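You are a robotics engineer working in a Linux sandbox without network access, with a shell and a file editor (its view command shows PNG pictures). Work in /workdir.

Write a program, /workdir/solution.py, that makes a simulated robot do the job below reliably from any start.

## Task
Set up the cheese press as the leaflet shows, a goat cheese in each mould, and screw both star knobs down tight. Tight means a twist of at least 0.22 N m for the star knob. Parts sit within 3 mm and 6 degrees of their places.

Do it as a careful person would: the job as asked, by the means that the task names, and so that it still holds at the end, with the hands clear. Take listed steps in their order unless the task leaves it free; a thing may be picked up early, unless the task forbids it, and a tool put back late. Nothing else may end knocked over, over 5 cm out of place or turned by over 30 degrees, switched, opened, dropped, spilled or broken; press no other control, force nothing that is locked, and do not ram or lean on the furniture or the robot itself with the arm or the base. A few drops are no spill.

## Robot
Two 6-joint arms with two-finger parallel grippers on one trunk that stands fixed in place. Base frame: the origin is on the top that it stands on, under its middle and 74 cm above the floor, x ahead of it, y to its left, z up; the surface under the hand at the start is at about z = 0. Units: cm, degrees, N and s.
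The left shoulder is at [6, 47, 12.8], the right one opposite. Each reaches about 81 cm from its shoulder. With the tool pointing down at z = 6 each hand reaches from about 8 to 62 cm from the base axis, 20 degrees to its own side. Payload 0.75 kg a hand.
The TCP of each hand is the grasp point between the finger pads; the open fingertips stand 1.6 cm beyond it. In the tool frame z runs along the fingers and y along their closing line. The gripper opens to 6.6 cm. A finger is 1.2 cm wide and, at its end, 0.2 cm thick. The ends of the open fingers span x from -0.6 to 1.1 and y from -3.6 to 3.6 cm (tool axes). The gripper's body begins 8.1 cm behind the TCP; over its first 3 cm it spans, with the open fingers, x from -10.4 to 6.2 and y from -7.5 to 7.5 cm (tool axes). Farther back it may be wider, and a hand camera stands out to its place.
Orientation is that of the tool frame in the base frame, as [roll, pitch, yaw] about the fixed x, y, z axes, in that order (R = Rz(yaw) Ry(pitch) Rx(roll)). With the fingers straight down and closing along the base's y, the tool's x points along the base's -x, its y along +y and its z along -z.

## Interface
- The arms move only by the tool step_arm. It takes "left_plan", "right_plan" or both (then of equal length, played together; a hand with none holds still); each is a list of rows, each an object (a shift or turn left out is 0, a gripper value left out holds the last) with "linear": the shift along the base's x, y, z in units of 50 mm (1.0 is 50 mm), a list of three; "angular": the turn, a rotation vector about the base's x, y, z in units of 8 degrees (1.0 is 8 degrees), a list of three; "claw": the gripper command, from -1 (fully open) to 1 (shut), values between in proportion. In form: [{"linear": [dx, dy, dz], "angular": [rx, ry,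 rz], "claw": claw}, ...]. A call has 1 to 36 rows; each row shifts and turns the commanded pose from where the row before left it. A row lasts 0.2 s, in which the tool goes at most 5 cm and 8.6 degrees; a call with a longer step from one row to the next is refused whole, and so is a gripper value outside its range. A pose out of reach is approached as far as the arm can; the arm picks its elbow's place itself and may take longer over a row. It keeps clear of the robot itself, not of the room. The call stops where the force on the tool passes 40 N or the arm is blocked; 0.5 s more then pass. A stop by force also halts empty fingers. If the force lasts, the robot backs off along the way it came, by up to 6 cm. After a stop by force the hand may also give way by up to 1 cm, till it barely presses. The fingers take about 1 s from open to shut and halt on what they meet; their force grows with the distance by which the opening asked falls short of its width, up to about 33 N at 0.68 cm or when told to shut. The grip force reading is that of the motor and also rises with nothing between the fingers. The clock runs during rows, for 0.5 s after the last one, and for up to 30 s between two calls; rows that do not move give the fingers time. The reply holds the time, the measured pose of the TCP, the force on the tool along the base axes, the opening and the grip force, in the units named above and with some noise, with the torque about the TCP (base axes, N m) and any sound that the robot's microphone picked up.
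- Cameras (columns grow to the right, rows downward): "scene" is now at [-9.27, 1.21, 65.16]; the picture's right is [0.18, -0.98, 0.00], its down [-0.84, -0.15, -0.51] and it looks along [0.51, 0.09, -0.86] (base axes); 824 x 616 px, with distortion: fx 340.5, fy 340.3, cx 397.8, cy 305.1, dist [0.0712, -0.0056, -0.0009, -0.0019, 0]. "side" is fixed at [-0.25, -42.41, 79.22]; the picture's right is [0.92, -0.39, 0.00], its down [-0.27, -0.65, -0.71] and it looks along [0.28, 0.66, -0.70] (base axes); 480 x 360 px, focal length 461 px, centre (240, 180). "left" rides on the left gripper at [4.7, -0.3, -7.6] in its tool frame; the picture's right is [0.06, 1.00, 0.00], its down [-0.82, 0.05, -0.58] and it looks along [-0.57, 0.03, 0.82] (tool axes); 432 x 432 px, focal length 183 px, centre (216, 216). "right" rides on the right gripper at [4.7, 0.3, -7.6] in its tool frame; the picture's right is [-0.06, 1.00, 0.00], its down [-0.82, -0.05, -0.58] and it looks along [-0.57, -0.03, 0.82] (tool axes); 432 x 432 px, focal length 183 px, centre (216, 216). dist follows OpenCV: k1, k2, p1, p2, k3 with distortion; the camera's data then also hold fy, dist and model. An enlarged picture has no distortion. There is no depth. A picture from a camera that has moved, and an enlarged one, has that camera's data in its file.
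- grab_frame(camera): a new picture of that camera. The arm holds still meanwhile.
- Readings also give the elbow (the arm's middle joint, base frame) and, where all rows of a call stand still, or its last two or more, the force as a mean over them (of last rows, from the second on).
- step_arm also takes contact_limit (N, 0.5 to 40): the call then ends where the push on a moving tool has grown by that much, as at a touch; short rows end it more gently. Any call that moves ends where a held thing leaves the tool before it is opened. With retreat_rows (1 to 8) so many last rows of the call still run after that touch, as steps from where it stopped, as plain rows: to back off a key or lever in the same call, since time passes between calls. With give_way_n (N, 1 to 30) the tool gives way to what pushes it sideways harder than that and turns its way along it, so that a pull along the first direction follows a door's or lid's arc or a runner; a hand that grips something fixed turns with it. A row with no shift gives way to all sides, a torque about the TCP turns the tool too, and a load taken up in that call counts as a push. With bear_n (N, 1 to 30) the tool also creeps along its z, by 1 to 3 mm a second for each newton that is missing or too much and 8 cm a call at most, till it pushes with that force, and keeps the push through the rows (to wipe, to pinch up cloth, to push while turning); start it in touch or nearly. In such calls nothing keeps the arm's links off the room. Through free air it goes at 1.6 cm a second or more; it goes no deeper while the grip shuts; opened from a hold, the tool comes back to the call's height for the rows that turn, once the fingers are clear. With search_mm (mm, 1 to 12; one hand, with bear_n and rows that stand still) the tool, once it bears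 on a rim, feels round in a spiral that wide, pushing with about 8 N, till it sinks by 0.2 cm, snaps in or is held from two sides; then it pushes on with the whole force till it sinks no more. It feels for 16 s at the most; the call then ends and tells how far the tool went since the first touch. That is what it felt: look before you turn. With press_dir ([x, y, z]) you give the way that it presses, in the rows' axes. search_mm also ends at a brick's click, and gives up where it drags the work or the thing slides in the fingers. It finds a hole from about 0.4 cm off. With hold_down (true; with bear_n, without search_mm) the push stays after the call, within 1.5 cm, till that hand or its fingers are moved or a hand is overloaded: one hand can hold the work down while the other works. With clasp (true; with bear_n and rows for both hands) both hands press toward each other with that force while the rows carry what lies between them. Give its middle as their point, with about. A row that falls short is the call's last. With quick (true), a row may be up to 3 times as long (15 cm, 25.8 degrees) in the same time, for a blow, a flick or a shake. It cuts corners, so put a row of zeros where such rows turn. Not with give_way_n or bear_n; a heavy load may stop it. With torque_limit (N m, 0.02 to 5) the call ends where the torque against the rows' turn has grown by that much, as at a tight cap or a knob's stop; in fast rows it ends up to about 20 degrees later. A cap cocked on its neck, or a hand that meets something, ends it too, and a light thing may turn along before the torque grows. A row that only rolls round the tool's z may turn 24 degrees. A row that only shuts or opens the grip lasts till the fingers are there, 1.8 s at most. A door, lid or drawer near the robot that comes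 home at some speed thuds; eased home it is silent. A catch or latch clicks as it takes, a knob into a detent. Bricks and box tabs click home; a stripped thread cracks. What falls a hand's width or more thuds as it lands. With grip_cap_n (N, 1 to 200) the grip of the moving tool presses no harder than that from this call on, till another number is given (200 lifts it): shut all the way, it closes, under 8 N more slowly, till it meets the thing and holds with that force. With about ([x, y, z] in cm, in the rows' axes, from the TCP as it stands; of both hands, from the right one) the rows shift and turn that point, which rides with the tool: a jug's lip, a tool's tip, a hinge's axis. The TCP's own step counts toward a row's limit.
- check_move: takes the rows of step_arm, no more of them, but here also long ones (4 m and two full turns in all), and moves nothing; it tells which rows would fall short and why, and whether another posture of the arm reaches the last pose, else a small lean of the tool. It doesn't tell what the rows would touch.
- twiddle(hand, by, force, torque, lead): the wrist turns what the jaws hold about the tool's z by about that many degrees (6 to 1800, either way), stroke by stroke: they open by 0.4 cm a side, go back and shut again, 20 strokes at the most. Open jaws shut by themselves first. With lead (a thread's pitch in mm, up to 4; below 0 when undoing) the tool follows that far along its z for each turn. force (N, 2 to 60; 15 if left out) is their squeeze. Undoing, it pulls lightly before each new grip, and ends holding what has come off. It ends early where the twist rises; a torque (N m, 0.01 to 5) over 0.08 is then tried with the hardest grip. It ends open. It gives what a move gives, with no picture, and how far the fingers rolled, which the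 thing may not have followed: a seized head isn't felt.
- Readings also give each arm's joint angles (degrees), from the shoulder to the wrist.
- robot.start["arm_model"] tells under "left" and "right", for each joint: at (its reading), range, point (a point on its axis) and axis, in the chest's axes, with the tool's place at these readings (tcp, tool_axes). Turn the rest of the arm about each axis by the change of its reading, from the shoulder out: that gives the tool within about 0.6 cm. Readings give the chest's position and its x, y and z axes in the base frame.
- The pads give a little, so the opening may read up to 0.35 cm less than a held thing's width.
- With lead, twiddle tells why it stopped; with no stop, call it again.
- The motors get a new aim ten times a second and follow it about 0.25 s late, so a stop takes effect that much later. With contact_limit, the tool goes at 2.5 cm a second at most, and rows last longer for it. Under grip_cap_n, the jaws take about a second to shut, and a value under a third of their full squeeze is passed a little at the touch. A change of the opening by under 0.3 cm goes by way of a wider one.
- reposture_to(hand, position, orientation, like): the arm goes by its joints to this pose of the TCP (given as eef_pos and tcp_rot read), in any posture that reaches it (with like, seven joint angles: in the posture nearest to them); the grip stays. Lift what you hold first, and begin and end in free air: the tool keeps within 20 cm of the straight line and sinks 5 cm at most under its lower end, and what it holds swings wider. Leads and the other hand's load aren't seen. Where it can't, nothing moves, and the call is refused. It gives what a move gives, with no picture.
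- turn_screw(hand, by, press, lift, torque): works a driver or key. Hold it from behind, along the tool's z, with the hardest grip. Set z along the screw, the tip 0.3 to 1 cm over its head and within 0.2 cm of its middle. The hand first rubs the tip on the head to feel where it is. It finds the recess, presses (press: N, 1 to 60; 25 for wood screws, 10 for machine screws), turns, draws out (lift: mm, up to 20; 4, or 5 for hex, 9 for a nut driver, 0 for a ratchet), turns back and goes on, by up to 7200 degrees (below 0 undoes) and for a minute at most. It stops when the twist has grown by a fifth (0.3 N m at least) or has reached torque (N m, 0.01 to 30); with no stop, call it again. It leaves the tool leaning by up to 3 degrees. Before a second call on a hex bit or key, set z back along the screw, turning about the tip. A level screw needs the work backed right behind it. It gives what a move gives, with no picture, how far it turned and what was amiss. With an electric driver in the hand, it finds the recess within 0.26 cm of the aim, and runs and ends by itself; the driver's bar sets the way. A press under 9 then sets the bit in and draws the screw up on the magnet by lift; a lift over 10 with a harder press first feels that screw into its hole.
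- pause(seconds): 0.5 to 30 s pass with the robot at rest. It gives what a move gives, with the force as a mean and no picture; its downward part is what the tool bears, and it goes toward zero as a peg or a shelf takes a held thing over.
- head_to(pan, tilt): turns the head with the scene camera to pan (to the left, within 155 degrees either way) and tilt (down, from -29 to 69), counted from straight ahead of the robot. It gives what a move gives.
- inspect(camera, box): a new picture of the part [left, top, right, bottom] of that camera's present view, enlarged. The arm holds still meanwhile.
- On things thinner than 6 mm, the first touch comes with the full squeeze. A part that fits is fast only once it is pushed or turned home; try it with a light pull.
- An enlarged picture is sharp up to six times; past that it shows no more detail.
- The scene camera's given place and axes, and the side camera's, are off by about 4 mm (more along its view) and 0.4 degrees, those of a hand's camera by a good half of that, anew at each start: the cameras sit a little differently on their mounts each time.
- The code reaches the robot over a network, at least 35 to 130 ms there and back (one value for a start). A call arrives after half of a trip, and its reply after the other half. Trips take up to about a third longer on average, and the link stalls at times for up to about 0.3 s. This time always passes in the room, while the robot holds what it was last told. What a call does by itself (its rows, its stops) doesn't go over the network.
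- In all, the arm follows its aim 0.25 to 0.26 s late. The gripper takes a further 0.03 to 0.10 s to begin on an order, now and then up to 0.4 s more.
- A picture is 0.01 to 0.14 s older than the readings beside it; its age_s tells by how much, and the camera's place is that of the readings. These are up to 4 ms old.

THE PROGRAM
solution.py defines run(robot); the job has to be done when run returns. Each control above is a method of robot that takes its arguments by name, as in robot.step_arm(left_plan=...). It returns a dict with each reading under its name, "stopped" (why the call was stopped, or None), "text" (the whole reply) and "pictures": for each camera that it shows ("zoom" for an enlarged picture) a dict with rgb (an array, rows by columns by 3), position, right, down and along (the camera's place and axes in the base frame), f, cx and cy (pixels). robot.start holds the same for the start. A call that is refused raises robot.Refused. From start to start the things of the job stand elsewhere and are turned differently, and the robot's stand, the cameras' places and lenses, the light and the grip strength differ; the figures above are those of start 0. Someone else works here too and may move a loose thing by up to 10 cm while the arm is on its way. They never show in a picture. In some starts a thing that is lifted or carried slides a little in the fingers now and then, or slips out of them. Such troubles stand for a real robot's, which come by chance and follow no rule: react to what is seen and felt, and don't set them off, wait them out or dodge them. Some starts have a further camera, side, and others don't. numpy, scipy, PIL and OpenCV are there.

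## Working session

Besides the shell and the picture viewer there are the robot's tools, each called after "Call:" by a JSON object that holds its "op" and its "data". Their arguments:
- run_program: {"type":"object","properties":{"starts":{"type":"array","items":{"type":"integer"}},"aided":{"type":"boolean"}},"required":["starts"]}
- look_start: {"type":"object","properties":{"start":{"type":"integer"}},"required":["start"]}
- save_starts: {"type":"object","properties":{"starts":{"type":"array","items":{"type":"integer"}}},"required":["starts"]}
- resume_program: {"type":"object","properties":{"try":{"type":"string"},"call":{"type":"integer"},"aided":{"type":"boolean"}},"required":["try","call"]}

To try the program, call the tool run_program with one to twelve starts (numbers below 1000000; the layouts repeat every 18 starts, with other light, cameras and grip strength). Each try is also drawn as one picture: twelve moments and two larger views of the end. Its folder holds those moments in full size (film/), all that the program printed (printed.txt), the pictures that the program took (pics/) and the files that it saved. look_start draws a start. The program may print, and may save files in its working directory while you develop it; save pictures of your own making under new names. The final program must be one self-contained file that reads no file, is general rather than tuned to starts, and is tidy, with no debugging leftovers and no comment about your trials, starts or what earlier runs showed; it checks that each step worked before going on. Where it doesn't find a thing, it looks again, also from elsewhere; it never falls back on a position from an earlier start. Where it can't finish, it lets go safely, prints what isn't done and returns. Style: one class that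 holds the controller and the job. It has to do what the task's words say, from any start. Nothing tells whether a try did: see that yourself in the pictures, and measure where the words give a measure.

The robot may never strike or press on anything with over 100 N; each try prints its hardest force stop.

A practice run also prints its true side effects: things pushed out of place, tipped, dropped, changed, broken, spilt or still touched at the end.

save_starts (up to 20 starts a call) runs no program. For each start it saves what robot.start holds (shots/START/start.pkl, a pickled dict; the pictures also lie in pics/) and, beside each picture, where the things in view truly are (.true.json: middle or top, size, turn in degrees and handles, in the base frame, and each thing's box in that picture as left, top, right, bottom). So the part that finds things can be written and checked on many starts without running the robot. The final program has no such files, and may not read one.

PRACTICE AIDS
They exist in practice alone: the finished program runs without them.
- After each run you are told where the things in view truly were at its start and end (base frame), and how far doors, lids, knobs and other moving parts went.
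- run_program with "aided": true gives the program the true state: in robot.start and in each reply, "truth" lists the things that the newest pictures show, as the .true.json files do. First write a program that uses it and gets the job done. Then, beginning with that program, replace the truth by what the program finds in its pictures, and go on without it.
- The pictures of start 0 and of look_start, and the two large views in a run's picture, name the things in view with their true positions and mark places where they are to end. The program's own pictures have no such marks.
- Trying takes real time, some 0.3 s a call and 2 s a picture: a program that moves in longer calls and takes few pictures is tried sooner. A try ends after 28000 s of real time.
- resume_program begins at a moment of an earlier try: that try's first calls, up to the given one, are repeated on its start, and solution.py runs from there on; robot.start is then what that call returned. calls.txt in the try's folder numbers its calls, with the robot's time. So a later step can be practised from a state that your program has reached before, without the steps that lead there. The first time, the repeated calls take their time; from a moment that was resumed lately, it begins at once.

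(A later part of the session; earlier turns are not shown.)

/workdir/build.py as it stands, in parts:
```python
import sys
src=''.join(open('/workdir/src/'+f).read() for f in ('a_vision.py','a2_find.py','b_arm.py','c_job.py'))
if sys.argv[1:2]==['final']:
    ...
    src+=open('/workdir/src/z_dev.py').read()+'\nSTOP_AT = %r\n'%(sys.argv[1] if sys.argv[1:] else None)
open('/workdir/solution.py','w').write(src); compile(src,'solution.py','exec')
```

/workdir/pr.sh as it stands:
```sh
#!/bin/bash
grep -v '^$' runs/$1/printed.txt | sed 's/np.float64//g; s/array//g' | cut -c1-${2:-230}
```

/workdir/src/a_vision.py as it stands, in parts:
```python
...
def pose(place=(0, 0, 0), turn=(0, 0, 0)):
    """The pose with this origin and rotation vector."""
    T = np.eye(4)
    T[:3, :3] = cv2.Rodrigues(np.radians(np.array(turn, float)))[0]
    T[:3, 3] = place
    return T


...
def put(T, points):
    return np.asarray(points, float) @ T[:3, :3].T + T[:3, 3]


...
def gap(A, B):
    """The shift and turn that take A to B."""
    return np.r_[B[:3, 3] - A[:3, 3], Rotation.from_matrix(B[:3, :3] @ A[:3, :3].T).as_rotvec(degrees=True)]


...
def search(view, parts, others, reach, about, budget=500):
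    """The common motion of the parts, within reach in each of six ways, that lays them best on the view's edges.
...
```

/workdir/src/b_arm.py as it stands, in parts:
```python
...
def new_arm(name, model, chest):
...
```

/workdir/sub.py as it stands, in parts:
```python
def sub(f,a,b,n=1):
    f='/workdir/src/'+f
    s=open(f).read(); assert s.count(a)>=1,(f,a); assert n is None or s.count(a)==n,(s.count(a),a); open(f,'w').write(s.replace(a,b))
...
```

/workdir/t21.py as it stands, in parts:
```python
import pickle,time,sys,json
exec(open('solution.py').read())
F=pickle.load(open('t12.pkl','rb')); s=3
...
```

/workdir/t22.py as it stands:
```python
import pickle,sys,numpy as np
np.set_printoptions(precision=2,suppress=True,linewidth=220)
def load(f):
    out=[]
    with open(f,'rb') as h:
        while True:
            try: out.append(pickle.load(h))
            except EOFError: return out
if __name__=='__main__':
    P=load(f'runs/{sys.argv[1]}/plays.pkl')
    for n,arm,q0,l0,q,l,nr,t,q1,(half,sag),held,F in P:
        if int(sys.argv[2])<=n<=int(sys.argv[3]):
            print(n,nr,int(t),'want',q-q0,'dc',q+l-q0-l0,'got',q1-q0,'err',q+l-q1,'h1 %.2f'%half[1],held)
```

Call:
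{"op": "resume_program", "data": {"try": "010_start3", "call": 315, "aided": true}}

```text
start 3: the program ran to its end; ended at 526 s after 180 calls; force stops 0; side effects: none; picture: runs/011_start3/film.png
truly, at the start (base frame, cm): press base middle [17.5, 4.7, 9.4], turned -108.0 degrees; drain plate middle [33.5, 0.4, 1.5], turned -87.0 degrees; cheese mould middle [18.3, 26.1, 2.8], turned -88.0 degrees; goat cheese middle [20.5, 36.0, 3.1], turned -90.0 degrees; follower middle [20.0, 45.3, 2.0], turned -52.0 degrees; cheese mould middle [26.3, 27.0, 2.8], turned -85.0 degrees; goat cheese middle [28.5, 36.0, 3.1], turned -90.0 degrees; follower middle [30.0, 47.2, 2.0], turned -87.0 degrees; cheese mould middle [36.3, 26.1, 2.8], turned -96.0 degrees; goat cheese middle [36.5, 36.0, 3.1], turned -90.0 degrees; follower middle [39.5, 49.0, 2.0], turned -112.0 degrees; press bar middle [46.8, 1.9, 0.8], turned -90.0 degrees; spring collar middle [37.3, -15.2, 0.4], turned -95.0 degrees; spring collar middle [41.4, 3.4, 0.4], turned -99.0 degrees; spring middle [40.3, 15.4, 1.8], turned -86.0 degrees; spring collar middle [41.1, -2.6, 0.4], turned -104.0 degrees
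truly, at the end (base frame, cm): press base middle [17.5, 4.7, 9.4], turned -108.0 degrees; drain plate middle [17.5, 4.8, 3.9], turned -108.0 degrees; cheese mould middle [19.4, 11.1, 5.6], turned -136.0 degrees; goat cheese middle [19.4, 11.0, 5.1], turned -137.0 degrees; follower middle [20.0, 45.3, 2.0], turned -52.0 degrees; cheese mould middle [17.4, 4.8, 5.6], turned -126.0 degrees; goat cheese middle [17.4, 4.6, 5.1], turned -138.0 degrees; follower middle [15.4, -1.5, 9.0], turned -165.0 degrees; cheese mould middle [15.4, -1.4, 5.6], turned -128.0 degrees; goat cheese middle [15.5, -1.3, 5.1], turned -155.0 degrees; follower middle [17.4, 4.8, 9.0], turned 170.0 degrees; press bar middle [46.8, 1.9, 0.8], turned -90.0 degrees; spring collar middle [37.3, -15.2, 0.4], turned -95.0 degrees; spring collar middle [41.4, 3.4, 0.4], turned -99.0 degrees; spring middle [40.3, 15.4, 1.8], turned -86.0 degrees; spring collar middle [41.1, -2.6, 0.4], turned -104.0 degrees
512       lower 2.10 [ 0.07 -0.05  0.14  0.08 -0.23  0.42] [0.6, 0.3, 3.2]
 483  513       lower 1.58 [ 0.05 -0.04  0.11  0.15 -0.1   0.43] [0.5, 0.0, 3.7]
 484  514       lower 1.05 [ 0.03 -0.02  0.21  0.16 -0.09  0.44] [1.1, 0.3, 3.4]
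 485  514       lower 1.05 [ 0.05 -0.04 -0.01  0.1   0.1   0.04] [0.4, -0.2, 4.5]
 486  515       lower 0.53 [-0.01 -0.06  0.33  0.1   0.11  0.04] [-0.5, -0.6, 4.9]
 487  516       lower 0.53 [-0.02 -0.06  0.32  0.1   0.11  0.04] [-0.4, -0.6, 3.8]
 487  516 MISHAP the fingers did not get down beside the follower
 495  526 survey {} bas(17.8,4.7):0.73 pla(17.9,4.8):0.88 bar(47.2,2.0):1.00 boa(28.9,36.1):0.94 mou(19.8,11.1):0.92 mou(17.8,4.8):0.93 mou(15.8,-1.4):0.93 che(15.9,-1.4):0.00 che(17.8,4.6):0.00 che(19.8,11.0):0.88 fol(15.8,-1.5):0.49 fol(17.8,4.8):0.32 fol(20.3,45.3):0.87 spr(41.6,20.0):0.95 spr(40.8,15.5):0.89 kno(34.4,18.9):0.85 col(41.5,-2.5):0.98 col(37.7,-15.1):0.94 col(41.9,10.8):0.87 col(41.9,3.4):0.88 kno(47.1,23.7):0.66
END 495 525.6
```

```bash
cd /workdir && ./pr.sh 011_start3 220
```

```text
 316  324 ======== checkpoint follower
 316  324 fetch follower [30.36 47.36] left cost 0.4 yaw 0 [ 0.17  0.   -0.98] 
 318  334     steer 0 miss 0.55
 319  334    look left [-0.01  0.15 -0.11  0.25 -0.24 -0.08] [0.82] boa:1.00 *fol:0.77 fol:0.94 [ 0.01 -0.01  0.  ]
 320  335     steer 1 miss 0.20
 322  335    look left [ 0.03 -0.02 -0.05 -0.16 -0.17 -0.01] [0.78] boa:1.00 *fol:0.74 fol:0.92 kno:0.05 [-0.01  0.    0.  ]
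 326  339     steer 4 miss 0.06
 327  340       lower 2.15 [ 0.06 -0.07  0.12  0.02 -0.4  -0.09] [0.7, -0.5, 4.8]
 328  341       lower 1.61 [ 0.06 -0.05  0.13  0.02 -0.3  -0.08] [1.3, -0.3, 4.7]
 329  341       lower 1.08 [ 0.06 -0.06  0.1   0.03 -0.29 -0.08] [-0.3, 0.0, 3.4]
 330  342       lower 0.54 [ 0.07 -0.07  0.13  0.03 -0.18 -0.07] [-0.1, -0.6, 3.3]
 331  343       lower 0.00 [ 0.04 -0.03  0.17  0.04 -0.28 -0.07] [-0.8, -0.9, 4.8]
 332  344       lower 0.00 [-0.01 -0.02 -0.07  0.04  0.13 -0.07] [-0.6, -0.4, 2.9]
 332  344     steer 0 miss 0.04
 333  346   gripped follower 1.66 19.3 [ 0.02 -0.02  0.07]
 336  347     in hand [-0.06  0.02 -0.05  0.12 -0.4  -0.01] 0.77 0.74 92
 336  347    look left [-0.06  0.05  0.22  0.62  0.56 -0.3 ] [0.71] boa:1.00 fol:0.84 kno:0.53
 338  354     in hand [ 0.01 -0.    0.08  0.05  0.71 -0.  ] 0.87 0.87 46
 338  354    look left [-0.03 -0.16  0.06 -0.6   0.01  0.43] [0.82] bas:0.97 pla:0.95 bar:1.00 mou:0.79 mou:1.00 che:0.54 col:1.00
 340  356     steer 2 miss 0.12
 342  356     in hand [-0.    0.01 -0.   -0.06 -0.05  0.01] 0.91 0.86 93
 342  356    look left [ 0.04 -0.06 -0.01  0.2   0.05 -0.04] [0.88] bas:1.00 pla:1.00 bar:1.00 mou:0.73 mou:0.95 che:0.48 che:0.64 col:0.92
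 348  362     steer 6 miss 0.02
 349  363       lower 0.84 [ 0.02  0.01  0.14 -0.01  0.07 -0.03] [-1.1, -0.8, 3.0]
 350  364       lower 0.63 [ 0.03  0.07  0.06  0.09  0.09 -0.02] [1.9, -0.5, 2.8]
 351  365       lower 0.42 [ 0.03  0.02  0.01  0.09  0.09 -0.02] [0.7, -1.4, 3.3]
 352  366       lower 0.21 [ 0.02  0.06 -0.03  0.09  0.09 -0.02] [0.8, -0.7, 3.3]
 353  366       lower 0.00 [ 0.    0.09 -0.01  0.09  0.09 -0.02] [0.3, -1.0, 2.6]
 353  366   entered follower 0 left -0.01
 354  367       lower 0.00 [ 0.01  0.11  0.07 -0.    0.07 -0.01] [1.2, -1.2, 4.6]
 354  367   seated follower left 0.07
 359  372    look left [ 0.   -0.02 -0.01 -0.    0.05 -0.07] [0.76] bas:0.98 pla:1.00 bar:1.00 mou:0.77 mou:0.93 che:0.78 *fol:0.57 col:1.00 [-0.02 -0.04  0.  ]
 360  373 ======== checkpoint follower
 360  373 fetch follower [40.02 49.2 ] left cost 0.0 yaw 0 [ 0.  0. -1.] 
 363  382     steer 1 miss 0.31
 364  382    look left [ 0.16  0.23 -0.2  -0.2   0.   -0.43] [0.74] boa:1.00 *fol:0.70 [-0.02 -0.05  0.  ]
 367  385     steer 3 miss 0.12
 369  385    look left [-0.01 -0.04 -0.01 -0.17  0.04  0.01] [0.69] boa:1.00 *fol:0.68 [-0.04 -0.01  0.  ]
 370  386     steer 1 miss 0.05
 371  387       lower 2.02 [ 0.11  0.01  0.24  0.11 -0.18 -0.05] [-0.1, -0.4, 3.9]
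 372  388       lower 2.02 [-0.02  0.02 -0.01  0.11 -0.07 -0.05] [1.3, 0.8, 4.4]
 373  389       lower 1.52 [-0.03  0.01 -0.04  0.12 -0.07 -0.04] [1.6, 0.7, 3.6]
 374  390       lower 1.01 [-0.03 -0.01 -0.03  0.12 -0.06 -0.04] [0.8, 0.6, 3.9]
 375  390       lower 0.51 [-0.03 -0.   -0.05  0.12 -0.06 -0.04] [-0.2, 0.6, 3.4]
 376  391       lower 0.00 [-0.04 -0.01 -0.07  0.13 -0.05 -0.03] [1.5, 0.7, 3.6]
 376  391     steer 0 miss 0.05
 377  393   gripped follower 1.66 19.4 [ 0.04 -0.01  0.07]
 380  395     in hand [-0.13  0.01 -0.11 -0.2  -1.78 -0.  ] 0.77 0.77 79
 380  395    look left [-0.02  0.02 -0.12 -0.08  0.02  0.21] [1.0] boa:1.00
 382  402     in hand [ 0.01 -0.    0.02  0.07  1.87 -0.  ] 0.92 0.9 39
 382  402    look left [-0.14 -0.07  0.24  0.14 -0.24  0.16] [0.76] bas:0.66 pla:0.92 bar:1.00 mou:0.95 mou:1.00 che:0.72 kno:0.69 col:0.95 col:0.90
 384  404     steer 2 miss 0.09
 386  404     in hand [ 0.01  0.01  0.02  0.26  0.47 -0.  ] 0.92 0.92 80
 386  404    look left [ 0.02 -0.02 -0.04  0.01  0.   -0.04] [0.83] bas:0.82 pla:0.93 bar:1.00 mou:0.85 mou:0.85 che:0.56 che:0.74 col:1.00 col:0.92
 394  412     steer 7 miss 0.09
 395  412       lower 0.87 [ 0.04 -0.03  0.17  0.08 -0.01 -0.  ] [0.6, -1.0, 3.1]
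 396  413       lower 0.87 [ 0.03  0.07 -0.14  0.08 -0.01  0.  ] [1.5, -8.1, 1.8]
 397  414       lower 0.65 [-0.02 -0.05 -0.02 -0.31 -0.09 -0.1 ] [0.4, -1.6, 3.1]
 398  415       lower 0.44 [-0.09 -0.04 -0.02 -0.07  0.26 -0.11] [-1.0, 1.4, 1.4]
 399  416       lower 0.22 [-0.06 -0.01  0.02 -0.07  0.26  0.09] [0.7, -0.9, 3.8]
 400  416       lower 0.00 [-0.05  0.01  0.   -0.07  0.26  0.1 ] [0.0, -1.1, 3.3]
 400  416   entered follower 0 left 0.00
 401  417       lower 0.00 [-0.07  0.04 -0.06 -0.07  0.26  0.2 ] [0.1, -0.2, 3.2]
 401  417   seated follower left -0.06
 406  421    look left [ 0.   -0.04  0.04  0.13  0.23  0.01] [0.8] bas:0.85 pla:0.98 bar:1.00 mou:0.87 mou:0.92 mou:0.97 che:0.73 fol:0.31 *fol:0.53 col:1.00 col:0.97 [-0.04  0.04  0.  ]
 407  423 ======== checkpoint follower
 407  423 fetch follower [20.29 45.37] left cost 0.0 yaw 15 [ 0.  0. -1.] 
 410  431     steer 1 miss 0.09
 411  431    look left [-0.05  0.11 -0.2   0.01 -0.25  0.14] [0.73] boa:0.97 *fol:0.84 kno:0.16 [ 0.   -0.01  0.  ]
 412  432     steer 1 miss 0.08
 414  432    look left [-0.01 -0.   -0.03 -0.23 -0.01 -0.25] [0.78] boa:1.00 *fol:0.72 kno:0.23 [-0.01 -0.01  0.  ]
 417  435     steer 3 miss 0.08
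 418  436       lower 2.05 [ 0.05 -0.05  0.16  0.04 -0.29 -0.04] [-0.1, -0.8, 4.4]
 419  437       lower 2.05 [-0.05  0.12 -0.07  0.07  0.34 -0.04] [0.1, -1.1, 3.7]
 420  438       lower 1.54 [ 0.02  0.02  0.02  0.08  0.35 -0.13] [0.2, 1.2, 3.1]
 421  438       lower 1.02 [-0.03  0.    0.04  0.08  0.36 -0.13] [0.0, 0.8, 5.2]
 422  439       lower 0.51 [ 0.03  0.02  0.46 -0.02  0.33 -0.13] [1.1, 0.5, 4.8]
 423  440       lower 0.51 [ 0.02  0.02  0.44  0.08  0.36 -0.13] [0.2, 1.3, 3.5]
 423  440 MISHAP the fingers did not get down beside the follower
 431  450 survey {'knob': 1} bas(17.8,4.7):0.74 pla(17.9,4.8):0.91 bar(47.2,2.0):1.00 boa(28.9,36.1):0.94 mou(19.8,11.1):0.92 mou(17.8,4.8):0.93 mou(15.8,-1.4):0.92 che(15.9,-1.4):0.00 che(17.8,4.6):0.00 che(19.8,11.0):0
 432  452 ======== checkpoint follower
 432  452 fetch follower [20.32 45.35] left cost 0.0 yaw 15 [ 0.  0. -1.] 
 434  458     steer 0 miss 0.27
 435  458    look left [ 0.05 -0.05  0.04  0.24 -0.03  0.49] [0.81] boa:0.97 *fol:0.80 [ 0.02 -0.01  0.  ]
 436  460     steer 1 miss 0.09
 438  460    look left [ 0.02  0.03 -0.06 -0.33 -0.06 -0.1 ] [0.82] boa:0.97 *fol:0.74 [-0.01 -0.    0.  ]
 438  460     steer 0 miss 0.06
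 439  461       lower 2.16 [ 0.04  0.01 -0.01  0.14 -0.33 -0.04] [-0.1, 1.0, 4.5]
 440  462       lower 1.62 [-0.03  0.03 -0.02  0.09 -0.13 -0.04] [0.0, -0.5, 3.8]
 441  462       lower 1.08 [ 0.05 -0.    0.    0.12 -0.21 -0.03] [-0.3, -0.9, 4.5]
 442  463       lower 0.54 [-0.02  0.01  0.36  0.13 -0.21 -0.03] [0.2, -0.3, 4.3]
 443  464       lower 0.54 [-0.03  0.01  0.35  0.13 -0.21 -0.03] [-1.0, 0.0, 4.1]
 443  464 MISHAP the fingers did not get down beside the follower
 451  474 survey {} bas(17.8,4.7):0.70 pla(17.9,4.8):0.88 bar(47.2,2.0):1.00 boa(28.9,36.1):0.91 mou(19.8,11.1):0.94 mou(17.8,4.8):0.92 mou(15.8,-1.4):0.92 che(15.9,-1.4):0.00 che(17.8,4.6):0.00 che(19.8,11.0):0.86 fol(1
 452  477 ======== checkpoint follower
 452  477 fetch follower [20.32 45.35] left cost 0.0 yaw 15 [ 0.  0. -1.] 
 454  483     steer 0 miss 0.21
 455  483    look left [ 0.03 -0.01 -0.01  0.09  0.22  0.13] [0.69] boa:0.97 *fol:0.76 kno:0.24 [ 0.04 -0.03  0.  ]
 456  484     steer 1 miss 0.08
 458  484    look left [-0.02 -0.02  0.03  0.05 -0.26 -0.24] [0.74] boa:1.00 *fol:0.74 kno:0.20 [-0.  0.  0.]
 459  485     steer 1 miss 0.04
 460  486       lower 2.03 [-0.08 -0.   -0.04  0.13 -0.2  -0.05] [0.2, 0.5, 4.4]
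 461  487       lower 1.52 [-0.07 -0.03 -0.05  0.14 -0.19 -0.04] [0.6, -1.1, 3.7]
 462  488       lower 1.01 [ 0.01 -0.02 -0.06  0.05 -0.2  -0.14] [0.1, -1.3, 3.2]
 463  488       lower 0.51 [-0.   -0.01  0.43  0.05 -0.2  -0.14] [0.2, -0.2, 4.2]
 464  489       lower 0.51 [-0.01 -0.01  0.42  0.05 -0.2  -0.14] [-0.2, -0.3, 3.5]
 464  489 MISHAP the fingers did not get down beside the follower
 472  499 survey {} bas(17.8,4.7):0.70 pla(17.9,4.8):0.88 bar(47.2,2.0):1.00 boa(28.9,36.1):0.92 mou(19.8,11.1):0.90 mou(17.8,4.8):0.92 mou(15.8,-1.4):0.92 che(15.9,-1.4):0.00 che(17.8,4.6):0.00 che(19.8,11.0):0.88 fol(1
 473  502 ======== checkpoint follower
 473  502 fetch follower [20.31 45.35] left cost 0.0 yaw 15 [ 0.  0. -1.] 
 475  508     steer 0 miss 0.20
 476  508    look left [-0.05 -0.02  0.06  0.36 -0.03  0.3 ] [0.67] boa:0.94 *fol:0.83 kno:0.14 [ 0.03 -0.03  0.  ]
 477  509     steer 1 miss 0.12
 479  509    look left [ 0.01  0.04 -0.08 -0.33  0.01 -0.22] [0.75] boa:1.00 *fol:0.69 kno:0.17 [-0.01 -0.01  0.  ]
 481  511     steer 2 miss 0.05
 482  512       lower 2.10 [ 0.07 -0.05  0.14  0.08 -0.23  0.42] [0.6, 0.3, 3.2]
 483  513       lower 1.58 [ 0.05 -0.04  0.11  0.15 -0.1   0.43] [0.5, 0.0, 3.7]
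 484  514       lower 1.05 [ 0.03 -0.02  0.21  0.16 -0.09  0.44] [1.1, 0.3, 3.4]
 485  514       lower 1.05 [ 0.05 -0.04 -0.01  0.1   0.1   0.04] [0.4, -0.2, 4.5]
 486  515       lower 0.53 [-0.01 -0.06  0.33  0.1   0.11  0.04] [-0.5, -0.6, 4.9]
 487  516       lower 0.53 [-0.02 -0.06  0.32  0.1   0.11  0.04] [-0.4, -0.6, 3.8]
 487  516 MISHAP the fingers did not get down beside the follower
 495  526 survey {} bas(17.8,4.7):0.73 pla(17.9,4.8):0.88 bar(47.2,2.0):1.00 boa(28.9,36.1):0.94 mou(19.8,11.1):0.92 mou(17.8,4.8):0.93 mou(15.8,-1.4):0.93 che(15.9,-1.4):0.00 che(17.8,4.6):0.00 che(19.8,11.0):0.88 fol(1
END 495 525.6 
```

```bash
cd /workdir && python3 t22.py 011_start3 415 424; python3 - <<'E'
import pickle,numpy as np
np.set_printoptions(precision=2,suppress=True,linewidth=220)
from t22 import load
for r in load('runs/011_start3/plays.pkl'):
    if r[0] in (422,423): print(r[8])
s=pickle.load(open('shots/3/start.pkl','rb'))
print(s['arm_model']['left']['range'], s['arm_model']['left']['point'])
E
sed -n 415,425p runs/011_start3/calls.txt; ls runs/011_start3/film
```

```text
415 1 0 want [ 0.14  0.08 -0.04  0.01 -0.15  0.28] dc [ 0.32  0.08 -0.33  0.01 -0.15  0.38] got [-0.03  0.25  0.17  0.26 -0.4  -0.16] err [ 0.26  0.06 -0.2  -0.17  0.13  0.49] h1 0.23 None
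416 1 0 want [ 0.17 -0.17 -0.21 -0.25  0.25  0.43] dc [ 0.17 -0.46 -0.31 -0.25  0.25  0.43] got [ 0.09 -0.06  0.03 -0.04 -0.07  0.11] err [ 0.17 -0.35 -0.54 -0.28  0.44  0.37] h1 0.23 None
417 1 0 want [ 0.08 -0.12 -0.24 -0.2   0.32  0.32] dc [ 0.08 -0.12 -0.24 -0.2   0.32  0.32] got [ 0.43  0.06 -0.25 -0.26  0.18  0.56] err [-0.26 -0.41 -0.29 -0.02  0.26 -0.19] h1 0.23 None
418 1 1 want [-0.36  0.64  0.76  0.05 -1.44 -0.24] dc [-0.36  1.1   1.35  0.15 -1.68 -0.24] got [-0.1   0.29  0.61 -0.04 -1.22  0.03] err [-0.35  0.58  0.45  0.17 -0.33 -0.32] h1 0.23 None
419 1 0 want [-0.27  0.36  0.15  0.09 -0.22 -0.27] dc [-0.27  0.36  0.15  0.09 -0.22 -0.27] got [-0.69  0.61  0.15  0.05 -0.14 -0.71] err [ 0.33 -0.03  0.3   0.12 -0.21  0.39] h1 0.23 None
420 1 1 want [ 0.42  0.54  0.68  0.03 -1.57  0.45] dc [ 0.42  0.8   0.68  0.03 -1.57  0.45] got [ 0.37  0.89  0.45 -0.01 -1.33  0.29] err [ 0.14 -0.11  0.53  0.12 -0.36  0.21] h1 0.23 None
421 1 1 want [ 0.04  0.51  0.89  0.03 -1.77  0.17] dc [-0.01  0.86  0.66 -0.01 -1.53  0.  ] got [ 0.1   0.71  0.69 -0.01 -1.4   0.12] err [ 0.03  0.03  0.5   0.12 -0.49  0.09] h1 0.23 None
422 1 1 want [-0.07  0.71  0.84  0.04 -1.93  0.05] dc [-0.19  0.91  0.64 -0.01 -1.56  0.01] got [-0.24  0.28  0.05  0.11 -0.36 -0.3 ] err [ 0.08  0.66  1.1   0.01 -1.68  0.39] h1 0.23 None
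423 1 0 want [ 0.17  0.43  0.8  -0.07 -1.56  0.34] dc [ 0.18  0.43  0.8  -0.16 -1.56  0.34] got [ 0.13  0.05  0.02 -0.11 -0.03  0.2 ] err [ 0.13  0.62  1.08 -0.04 -1.66  0.2 ] h1 0.23 None
[  7.02 -31.13 155.47  -0.57  55.58  22.3 ]
[  7.16 -31.08 155.49  -0.68  55.55  22.5 ]
[[-175.0, 175.0], [-104.0, 70.0], [0.0, 0.0], [2.0, 178.0], [-175.0, 175.0], [-105.0, 126.0], [-175.0, 175.0]] [[6.0, 47.0, -4.8], [6.0, 47.0, 0.0], [6.0, 47.0, 0.0], [9.46, 46.49, 30.39], [29.23, 43.56, 31.22], [39.11, 42.09, 31.64], [38.98, 42.14, 21.16]]
415 433.4 s step_arm
416 434.2 s step_arm
417 435.0 s step_arm
418 435.8 s step_arm
419 436.7 s step_arm
420 437.5 s step_arm
421 438.3 s step_arm
422 439.1 s step_arm
423 439.9 s step_arm
424 441.0 s pause
425 442.0 s step_arm
00_0s.png
01_25s.png
02_60s.png
03_84s.png
04_124s.png
05_155s.png
06_217s.png
07_270s.png
08_373s.png
09_450s.png
10_526s.png
11_526s.png
```

View /workdir/runs/011_start3/film.png

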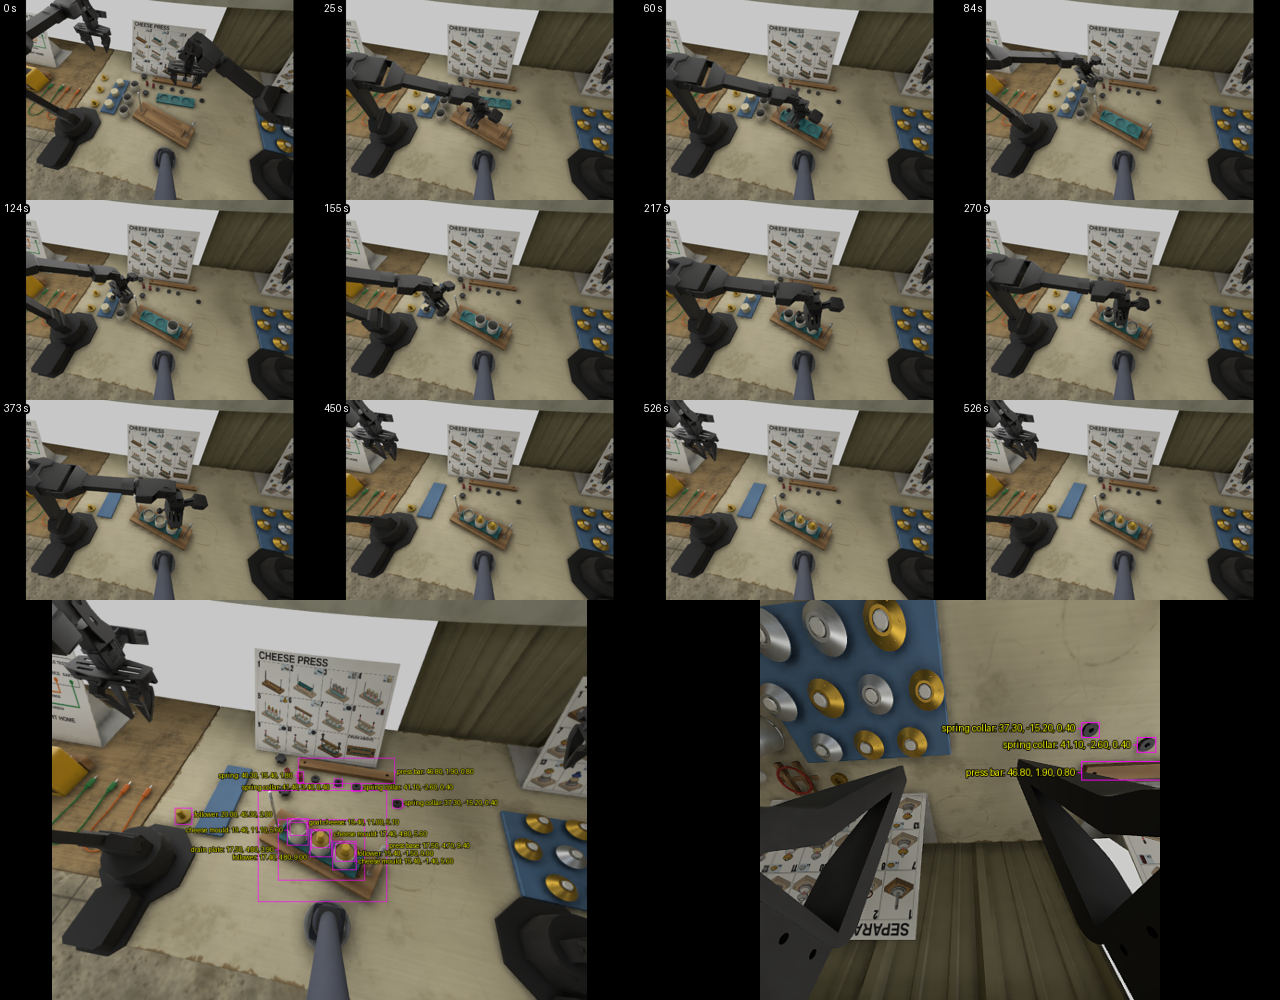

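```bash
cd /workdir && python3 - <<'E'
src=''.join(open('/workdir/src/'+f).read() for f in ('a_vision.py','a2_find.py','b_arm.py'))
src+='''
import time,pickle
def run(robot):
    arm=new_arm('left',robot.start['arm_model']['left'],robot.start['chest position'])
    T=pose(robot.start['left_eef_pos']); T[:3,:3]=Rotation.from_euler('xyz',robot.start['left_tcp_rot'],degrees=True).as_matrix()
    out=[];t0=time.time()
    for heading in (0,-70):
      for r in (12,14,16):
        for yaw in (0,45,90,135,180):
          for lean in (0,-15,15):
            G=pose(arm.shoulder*(1,1,0),(0,0,heading))@pose((r,0,13),(0,0,yaw))@pose(turn=(0,180+lean,0))
            w=gap(T,G)
            rows=[{'linear':(w[:3]/5).tolist(),'angular':(w[3:]/8).tolist()}]+[{'linear':[0,0,-.2]}]*11
            rep=robot.check_move(left_plan=rows)
            if not out: print(rep)
            out.append((heading,r,yaw,lean,rep))
            print(heading,r,yaw,lean,rep['text'][:600].replace('\\n',' | '))
    pickle.dump(out,open('cm.pkl','wb'))
    print(time.time()-t0,'\\n'*1500)
'''
open('solution.py','w').write(src)
E
```

```text
(no output)
```

Call:
{"op": "run_program", "data": {"starts": [3]}}

```text
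start 3: the program ran to its end; ended at 9 s after 90 calls; force stops 0; side effects: none; picture: runs/012_start3/film.png
truly, at the start (base frame, cm): press base middle [17.5, 4.7, 9.4], turned -108.0 degrees; drain plate middle [33.5, 0.4, 1.5], turned -87.0 degrees; cheese mould middle [18.3, 26.1, 2.8], turned -88.0 degrees; goat cheese middle [20.5, 36.0, 3.1], turned -90.0 degrees; follower middle [20.0, 45.3, 2.0], turned -52.0 degrees; cheese mould middle [26.3, 27.0, 2.8], turned -85.0 degrees; goat cheese middle [28.5, 36.0, 3.1], turned -90.0 degrees; follower middle [30.0, 47.2, 2.0], turned -87.0 degrees; cheese mould middle [36.3, 26.1, 2.8], turned -96.0 degrees; goat cheese middle [36.5, 36.0, 3.1], turned -90.0 degrees; follower middle [39.5, 49.0, 2.0], turned -112.0 degrees; press bar middle [46.8, 1.9, 0.8], turned -90.0 degrees; spring collar middle [37.3, -15.2, 0.4], turned -95.0 degrees; spring collar middle [41.4, 3.4, 0.4], turned -99.0 degrees; spring middle [40.3, 15.4, 1.8], turned -86.0 degrees; spring collar middle [41.1, -2.6, 0.4], turned -104.0 degrees
truly, at the end (base frame, cm): press base middle [17.5, 4.7, 9.4], turned -108.0 degrees; drain plate middle [33.5, 0.4, 1.5], turned -87.0 degrees; cheese mould middle [18.3, 26.1, 2.8], turned -88.0 degrees; goat cheese middle [20.5, 36.0, 3.1], turned -90.0 degrees; follower middle [20.0, 45.3, 2.0], turned -52.0 degrees; cheese mould middle [26.3, 27.0, 2.8], turned -85.0 degrees; goat cheese middle [28.5, 36.0, 3.1], turned -90.0 degrees; follower middle [30.0, 47.2, 2.0], turned -87.0 degrees; cheese mould middle [36.3, 26.1, 2.8], turned -96.0 degrees; goat cheese middle [36.5, 36.0, 3.1], turned -90.0 degrees; follower middle [39.5, 49.0, 2.0], turned -112.0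 degrees; press bar middle [46.8, 1.9, 0.8], turned -90.0 degrees; spring collar middle [37.3, -15.2, 0.4], turned -95.0 degrees; spring collar middle [41.4, 3.4, 0.4], turned -99.0 degrees; spring middle [40.3, 15.4, 1.8], turned -86.0 degrees; spring collar middle [41.1, -2.6, 0.4], turned -104.0 degrees
om here; it does with the tool turned by [14.0, 5.0, -3.0] degrees about the base axes)
-70 16 180 0 left hand would fall short: row 1, 2, 3, 4, 5, 6, 7, 8, 9, 10, 11, 12 (row 1: joint 6 at its end (1 is at the shoulder); short by 0.7 cm and 2.0 degrees; no clear posture reaches the last pose from here; it does with the tool turned by [5.0, -14.0, 0.0] degrees about the base axes)
-70 16 180 -15 left hand would fall short: row 1, 2, 3, 4, 5, 6, 7, 8, 9, 10, 11, 12 (row 1: joint 6 at its end (1 is at the shoulder); short by 0.9 cm and 3.0 degrees; no clear posture reaches the last pose from here; it does with the tool turned by [5.0, -14.0, -4.0] degrees about the base axes)
-70 16 180 15 left hand would fall short: row 1, 2, 3, 4, 5, 6, 7, 8, 9, 10, 11, 12 (row 1: joint 6 at its end (1 is at the shoulder); short by 0.5 cm and 2.0 degrees; no clear posture reaches the last pose from here; it does with the tool turned by [13.0, 27.0, -5.0] degrees about the base axes)
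26.28816032409668
```

```bash
cd /workdir; ./pr.sh 012_start3 700 | head -8;  ./pr.sh 012_start3 700 | tail -1
```

```text
{'stopped': None, 'text': "left hand would fall short: row 5, 6, 7, 8, 9, 10, 11, 12 (row 5: the arm would meet the robot's body; short by 0.8 cm and 0.0 degrees; no clear posture reaches the last pose from here; it does with the tool turned by [-21.0, 21.0, 0.0] degrees about the base axes)", 'left hand would fall short': "row 5, 6, 7, 8, 9, 10, 11, 12 (row 5: the arm would meet the robot's body; short by 0.8 cm and 0.0 degrees; no clear posture reaches the last pose from here; it does with the tool turned by [-21.0, 21.0, 0.0] degrees about the base axes)", 'pictures': {}}
0 12 0 0 left hand would fall short: row 5, 6, 7, 8, 9, 10, 11, 12 (row 5: the arm would meet the robot's body; short by 0.8 cm and 0.0 degrees; no clear posture reaches the last pose from here; it does with the tool turned by [-21.0, 21.0, 0.0] degrees about the base axes)
0 12 0 -15 left hand would fall short: row 6, 7, 8, 9, 10, 11, 12 (row 6: the arm would meet the robot's body; short by 0.9 cm and 0.0 degrees; no clear posture reaches the last pose from here)
0 12 0 15 left hand would fall short: row 5, 6, 7, 8, 9, 10, 11, 12 (row 5: the arm would meet the robot's body; short by 0.8 cm and 0.0 degrees; no clear posture reaches the last pose from here; it does with the tool turned by [0.0, 15.0, 0.0] degrees about the base axes)
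0 12 45 0 left hand would fall short: row 5, 6, 7, 8, 9, 10, 11, 12 (row 5: the arm would meet the robot's body; short by 1.0 cm and 0.0 degrees; no clear posture reaches the last pose from here)
0 12 45 -15 left hand would fall short: row 5, 6, 7, 8, 9, 10, 11, 12 (row 5: the arm would meet the robot's body; short by 1.1 cm and 0.0 degrees; no clear posture reaches the last pose from here)
0 12 45 15 left hand would fall short: row 5, 6, 7, 8, 9, 10, 11, 12 (row 5: the arm would meet the robot's body; short by 1.0 cm and 0.0 degrees; no clear posture reaches the last pose from here)
0 12 90 0 left hand would fall short: row 5, 6, 7, 8, 9, 10, 11, 12 (row 5: the arm would meet the robot's body; short by 1.0 cm and 0.0 degrees; no clear posture reaches the last pose from here)
26.28816032409668 
```

```bash
cd /workdir && python3 - <<'E'
import pickle,re
for h,r,y,l,rep in pickle.load(open('runs/012_start3/cm.pkl','rb')):
    t=rep['text']; m=re.search(r'\(row (\d+): ([^;]*); short by ([\d.]+) cm',t)
    if m: print(h,r,y,l,'zmin %.1f'%(13-(int(m[1])-1)+float(m[3])),m[2][:34],end=' || ')
    else: print(h,r,y,l,t[:50],end=' || ')
    if l==15: print()
E
```

```text
0 12 0 0 zmin 9.8 the arm would meet the robot's bod || 0 12 0 -15 zmin 8.9 the arm would meet the robot's bod || 0 12 0 15 zmin 9.8 the arm would meet the robot's bod || 
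0 12 45 0 zmin 10.0 the arm would meet the robot's bod || 0 12 45 -15 zmin 10.1 the arm would meet the robot's bod || 0 12 45 15 zmin 10.0 the arm would meet the robot's bod || 
0 12 90 0 zmin 10.0 the arm would meet the robot's bod || 0 12 90 -15 zmin 10.1 the arm would meet the robot's bod || 0 12 90 15 zmin 10.0 the arm would meet the robot's bod || 
0 12 135 0 zmin 9.8 the arm would meet the robot's bod || 0 12 135 -15 zmin 9.9 the arm would meet the robot's bod || 0 12 135 15 zmin 9.8 the arm would meet the robot's bod || 
0 12 180 0 zmin 13.4 joint 6 at its end (1 is at the sh || 0 12 180 -15 zmin 13.6 joint 6 at its end (1 is at the sh || 0 12 180 15 zmin 12.7 joint 6 at its end (1 is at the sh || 
0 14 0 0 every row is in reach || 0 14 0 -15 zmin 5.0 the arm would meet the robot's bod || 0 14 0 15 every row is in reach || 
0 14 45 0 zmin 10.0 the arm would meet the robot's bod || 0 14 45 -15 zmin 9.6 the arm would meet the robot's bod || 0 14 45 15 zmin 9.7 the arm would meet the robot's bod || 
0 14 90 0 zmin 9.9 the arm would meet the robot's bod || 0 14 90 -15 zmin 10.0 the arm would meet the robot's bod || 0 14 90 15 zmin 9.9 the arm would meet the robot's bod || 
0 14 135 0 zmin 8.5 the arm would meet the robot's bod || 0 14 135 -15 zmin 8.6 the arm would meet the robot's bod || 0 14 135 15 zmin 8.5 the arm would meet the robot's bod || 
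0 14 180 0 zmin 13.4 joint 6 at its end (1 is at the sh || 0 14 180 -15 zmin 13.6 joint 6 at its end (1 is at the sh || 0 14 180 15 zmin 13.3 joint 6 at its end (1 is at the sh || 
0 16 0 0 every row is in reach || 0 16 0 -15 zmin 2.9 the arm would meet the robot's bod || 0 16 0 15 every row is in reach || 
0 16 45 0 zmin 5.6 the arm would meet the robot's bod || 0 16 45 -15 zmin 6.7 the arm would meet the robot's bod || 0 16 45 15 zmin 3.7 the arm would meet the robot's bod || 
0 16 90 0 zmin 6.3 the arm would meet the robot's bod || 0 16 90 -15 zmin 6.3 the arm would meet the robot's bod || 0 16 90 15 zmin 6.8 the arm would meet the robot's bod || 
0 16 135 0 zmin 5.0 the arm would meet the robot's bod || 0 16 135 -15 every row is in reach || 0 16 135 15 zmin 6.1 the arm would meet the robot's bod || 
0 16 180 0 zmin 13.4 joint 6 at its end (1 is at the sh || 0 16 180 -15 zmin 13.5 joint 6 at its end (1 is at the sh || 0 16 180 15 zmin 13.3 joint 6 at its end (1 is at the sh || 
-70 12 0 0 zmin 8.4 the arm would meet the robot's bod || -70 12 0 -15 zmin 8.1 the arm would meet the robot's bod || -70 12 0 15 zmin 9.4 the arm would meet the robot's bod || 
-70 12 45 0 zmin 9.7 the arm would meet the robot's bod || -70 12 45 -15 zmin 10.0 the arm would meet the robot's bod || -70 12 45 15 zmin 9.7 the arm would meet the robot's bod || 
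-70 12 90 0 zmin 10.2 the arm would meet the robot's bod || -70 12 90 -15 zmin 10.5 the arm would meet the robot's bod || -70 12 90 15 zmin 10.2 the arm would meet the robot's bod || 
-70 12 135 0 zmin 10.2 the arm would meet the robot's bod || -70 12 135 -15 zmin 10.5 the arm would meet the robot's bod || -70 12 135 15 zmin 10.2 the arm would meet the robot's bod || 
-70 12 180 0 zmin 13.6 joint 6 at its end (1 is at the sh || -70 12 180 -15 zmin 13.8 joint 6 at its end (1 is at the sh || -70 12 180 15 zmin 13.4 joint 6 at its end (1 is at the sh || 
-70 14 0 0 every row is in reach || -70 14 0 -15 zmin 4.6 the arm would meet the robot's bod || -70 14 0 15 every row is in reach || 
-70 14 45 0 zmin 9.5 the arm would meet the robot's bod || -70 14 45 -15 zmin 9.1 the arm would meet the robot's bod || -70 14 45 15 zmin 9.5 the arm would meet the robot's bod || 
-70 14 90 0 zmin 9.6 the arm would meet the robot's bod || -70 14 90 -15 zmin 9.6 the arm would meet the robot's bod || -70 14 90 15 zmin 9.1 the arm would meet the robot's bod || 
-70 14 135 0 zmin 7.9 the arm would meet the robot's bod || -70 14 135 -15 zmin 7.4 the arm would meet the robot's bod || -70 14 135 15 zmin 8.2 the arm would meet the robot's bod || 
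-70 14 180 0 zmin 13.7 joint 6 at its end (1 is at the sh || -70 14 180 -15 zmin 13.8 joint 6 at its end (1 is at the sh || -70 14 180 15 zmin 13.4 joint 6 at its end (1 is at the sh || 
-70 16 0 0 every row is in reach || -70 16 0 -15 zmin 3.2 the arm would meet the robot's bod || -70 16 0 15 every row is in reach || 
-70 16 45 0 zmin 5.0 the arm would meet the robot's bod || -70 16 45 -15 zmin 6.3 the arm would meet the robot's bod || -70 16 45 15 zmin 2.9 the arm would meet the robot's bod || 
-70 16 90 0 zmin 5.6 the arm would meet the robot's bod || -70 16 90 -15 zmin 5.2 the arm would meet the robot's bod || -70 16 90 15 zmin 6.3 the arm would meet the robot's bod || 
-70 16 135 0 zmin 3.8 the arm would meet the robot's bod || -70 16 135 -15 every row is in reach || -70 16 135 15 zmin 5.7 the arm would meet the robot's bod || 
-70 16 180 0 zmin 13.7 joint 6 at its end (1 is at the sh || -70 16 180 -15 zmin 13.9 joint 6 at its end (1 is at the sh || -70 16 180 15 zmin 13.5 joint 6 at its end (1 is at the sh || 
```

```bash
cd /workdir && python3 - <<'E'
import json,glob,numpy as np
for s in range(18):
    seen={}
    for f in glob.glob(f'shots/{s}/pics/*.true.json'):
        d=json.load(open(f))
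        for t in (d if isinstance(d,list) else d.get('things',d)):
            p=t.get('middle') or t.get('top')
            seen[(t['name'],tuple(p))]=1
    L=sorted((round(float(np.hypot(p[0]-6,p[1]-47)),1),n[:8],p[:2]) for n,p in seen)
    print(s,L[:3])
E
python3 - <<'E'
src=''.join(open('/workdir/src/'+f).read() for f in ('a_vision.py','a2_find.py','b_arm.py'))
src+='''
import time,pickle
def run(robot):
    arm=new_arm('left',robot.start['arm_model']['left'],robot.start['chest position'])
    T=pose(robot.start['left_eef_pos']); T[:3,:3]=Rotation.from_euler('xyz',robot.start['left_tcp_rot'],degrees=True).as_matrix()
    out=[];t0=time.time()
    for heading,z in ((0,3.4),(-65,3.4),(-65,5.3)):
        for yaw in (0,10,20,35,60,90,120):
          for lean in (-15,0,12,24,36):
            G=pose(arm.shoulder*(1,1,0),(0,0,heading))@pose((21,0,z),(0,0,yaw))@pose(turn=(0,180+lean,0))
            w=gap(T,G)
            d=put(pose(turn=(0,0,heading)),(-.35,0,0))
            rows=[{'linear':(w[:3]/5).tolist(),'angular':(w[3:]/8).tolist()}]+[{'linear':(d/5).tolist()}]*34
            rep=robot.check_move(left_plan=rows)
            out.append((heading,z,yaw,lean,rep))
    pickle.dump(out,open('cm.pkl','wb'))
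    print(time.time()-t0,'\\n'*1500)
'''
open('/workdir/solution.py','w').write(src)
E
```

```text
Traceback (most recent call last):
  File "<stdin>", line 8, in <module>
TypeError: 'NoneType' object is not iterable
```

Call:
{"op": "run_program", "data": {"starts": [3]}}

```text
start 3: the program ran to its end; ended at 11 s after 105 calls; force stops 0; side effects: none; picture: runs/013_start3/film.png
truly, at the start (base frame, cm): press base middle [17.5, 4.7, 9.4], turned -108.0 degrees; drain plate middle [33.5, 0.4, 1.5], turned -87.0 degrees; cheese mould middle [18.3, 26.1, 2.8], turned -88.0 degrees; goat cheese middle [20.5, 36.0, 3.1], turned -90.0 degrees; follower middle [20.0, 45.3, 2.0], turned -52.0 degrees; cheese mould middle [26.3, 27.0, 2.8], turned -85.0 degrees; goat cheese middle [28.5, 36.0, 3.1], turned -90.0 degrees; follower middle [30.0, 47.2, 2.0], turned -87.0 degrees; cheese mould middle [36.3, 26.1, 2.8], turned -96.0 degrees; goat cheese middle [36.5, 36.0, 3.1], turned -90.0 degrees; follower middle [39.5, 49.0, 2.0], turned -112.0 degrees; press bar middle [46.8, 1.9, 0.8], turned -90.0 degrees; spring collar middle [37.3, -15.2, 0.4], turned -95.0 degrees; spring collar middle [41.4, 3.4, 0.4], turned -99.0 degrees; spring middle [40.3, 15.4, 1.8], turned -86.0 degrees; spring collar middle [41.1, -2.6, 0.4], turned -104.0 degrees
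truly, at the end (base frame, cm): press base middle [17.5, 4.7, 9.4], turned -108.0 degrees; drain plate middle [33.5, 0.4, 1.5], turned -87.0 degrees; cheese mould middle [18.3, 26.1, 2.8], turned -88.0 degrees; goat cheese middle [20.5, 36.0, 3.1], turned -90.0 degrees; follower middle [20.0, 45.3, 2.0], turned -52.0 degrees; cheese mould middle [26.3, 27.0, 2.8], turned -85.0 degrees; goat cheese middle [28.5, 36.0, 3.1], turned -90.0 degrees; follower middle [30.0, 47.2, 2.0], turned -87.0 degrees; cheese mould middle [36.3, 26.1, 2.8], turned -96.0 degrees; goat cheese middle [36.5, 36.0, 3.1], turned -90.0 degrees; follower middle [39.5, 49.0, 2.0], turned -112.0 degrees; press bar middle [46.8, 1.9, 0.8], turned -90.0 degrees; spring collar middle [37.3, -15.2, 0.4], turned -95.0 degrees; spring collar middle [41.4, 3.4, 0.4], turned -99.0 degrees; spring middle [40.3, 15.4, 1.8], turned -86.0 degrees; spring collar middle [41.1, -2.6, 0.4], turned -104.0 degrees
83.33512592315674
```

```bash
cd /workdir && python3 - <<'E'
import pickle,re
for h,z,y,l,rep in pickle.load(open('runs/013_start3/cm.pkl','rb')):
    t=rep['text']; m=re.search(r'\(row (\d+): ([^;]*); short by ([\d.]+) cm',t)
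    if l==-15: print(h,z,'yaw',y,end=': ')
    if m: print('lean',l,'%.1f'%(21-.35*(int(m[1])-1)+float(m[3])),'' if 'body' in m[2] else m[2][:14],end=' | ')
    else: print(l,t[:20],end=' | ')
    if l==36: print()
E
```

```text
0 3.4 yaw 0: lean -15 15.1  | lean 0 13.7  | lean 12 12.5  | lean 24 12.4  | lean 36 12.7  | 
0 3.4 yaw 10: lean -15 15.8  | lean 0 14.5  | lean 12 13.2  | lean 24 13.0  | lean 36 13.3  | 
0 3.4 yaw 20: lean -15 16.8  | lean 0 15.5  | lean 12 14.2  | lean 24 13.6  | lean 36 13.8  | 
0 3.4 yaw 35: lean -15 17.9  | lean 0 16.7  | lean 12 15.7  | lean 24 14.6  | lean 36 14.4  | 
0 3.4 yaw 60: lean -15 17.8  | lean 0 17.3  | lean 12 16.8  | lean 24 16.4  | lean 36 15.9  | 
0 3.4 yaw 90: lean -15 16.8  | lean 0 16.9  | lean 12 17.1  | lean 24 17.1  | lean 36 17.1  | 
0 3.4 yaw 120: lean -15 16.4  | lean 0 16.9  | lean 12 17.6  | lean 24 18.4  | lean 36 19.1  | 
-65 3.4 yaw 0: lean -15 15.1  | lean 0 13.6  | lean 12 12.4  | lean 24 12.4  | lean 36 12.7  | 
-65 3.4 yaw 10: lean -15 15.8  | lean 0 14.3  | lean 12 13.1  | lean 24 13.0  | lean 36 13.3  | 
-65 3.4 yaw 20: lean -15 16.8  | lean 0 15.4  | lean 12 14.1  | lean 24 13.6  | lean 36 13.8  | 
-65 3.4 yaw 35: lean -15 17.9  | lean 0 16.7  | lean 12 15.6  | lean 24 14.5  | lean 36 14.5  | 
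-65 3.4 yaw 60: lean -15 17.8  | lean 0 17.3  | lean 12 16.8  | lean 24 16.4  | lean 36 15.9  | 
-65 3.4 yaw 90: lean -15 16.8  | lean 0 17.1  | lean 12 17.1  | lean 24 17.1  | lean 36 17.1  | 
-65 3.4 yaw 120: lean -15 15.6  | lean 0 16.7  | lean 12 17.6  | lean 24 18.5  | lean 36 19.1  | 
-65 5.3 yaw 0: lean -15 13.6  | lean 0 12.8  | lean 12 12.4  | lean 24 12.8  | lean 36 12.8  | 
-65 5.3 yaw 10: lean -15 14.3  | lean 0 13.5  | lean 12 13.0  | lean 24 13.3  | lean 36 13.5  | 
-65 5.3 yaw 20: lean -15 15.2  | lean 0 14.3  | lean 12 13.8  | lean 24 13.8  | lean 36 14.1  | 
-65 5.3 yaw 35: lean -15 16.5  | lean 0 15.6  | lean 12 15.0  | lean 24 14.5  | lean 36 14.7  | 
-65 5.3 yaw 60: lean -15 17.1  | lean 0 16.5  | lean 12 16.1  | lean 24 15.9  | lean 36 15.7  | 
-65 5.3 yaw 90: lean -15 16.1  | lean 0 16.4  | lean 12 16.7  | lean 24 16.8  | lean 36 16.9  | 
-65 5.3 yaw 120: lean -15 15.0  | lean 0 15.7  | lean 12 16.5  | lean 24 17.4  | lean 36 18.7  | 
```

```bash
cd /workdir && head -c 600 shots/3/pics/000_scene.true.json; ls shots/3/pics; python3 - <<'E'
import json,glob,numpy as np
for s in range(18):
    seen={}
    for f in glob.glob(f'shots/{s}/pics/*.true.json'):
        d=json.load(open(f))
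        for t in (d if isinstance(d,list) else d.get('things',d)):
            p=next((v for k,v in t.items() if k.startswith(('middle','top'))),None)
            if p: seen[(t['name'],tuple(p))]=1
    L=sorted((round(float(np.hypot(p[0]-6,p[1]-47)),1),n[:8],p[:2]) for n,p in seen)
    print(s,L[:3])
E
```

```text
{"time_s": 0.0, "things": [{"name": "press base", "centre": [17.5, 4.7, 9.4], "size": [32.0, 11.0, 18.7], "yaw": -108.0, "tilt": 0, "foot_top_z": [0.0, 18.7], "box": [326, 283, 523, 459]}, {"name": "drain plate", "centre": [33.5, 0.4, 1.5], "size": [22.0, 6.2, 3.0], "yaw": -87.0, "tilt": 0, "foot_top_z": [0.0, 3.0], "box": [401, 286, 520, 333]}, {"name": "cheese mould", "centre": [18.3, 26.1, 2.8], "size": [5.2, 5.2, 5.6], "yaw": -88.0, "tilt": 0, "foot_top_z": [0.0, 5.6], "box": [285, 322, 321, 363]}, {"name": "goat cheese", "centre": [20.5, 36.0, 3.1], "size": [4.3, 4.3, 3.8], "yaw": -90.0, 000_left.json
000_left.png
000_left.true.json
000_right.json
000_right.png
000_right.true.json
000_scene.json
000_scene.png
000_scene.true.json
000_side.json
000_side.png
000_side.true.json
0 []
1 []
2 []
3 []
4 []
5 []
6 []
7 []
8 []
9 []
10 []
11 []
12 []
13 []
14 []
15 []
16 []
17 []
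```

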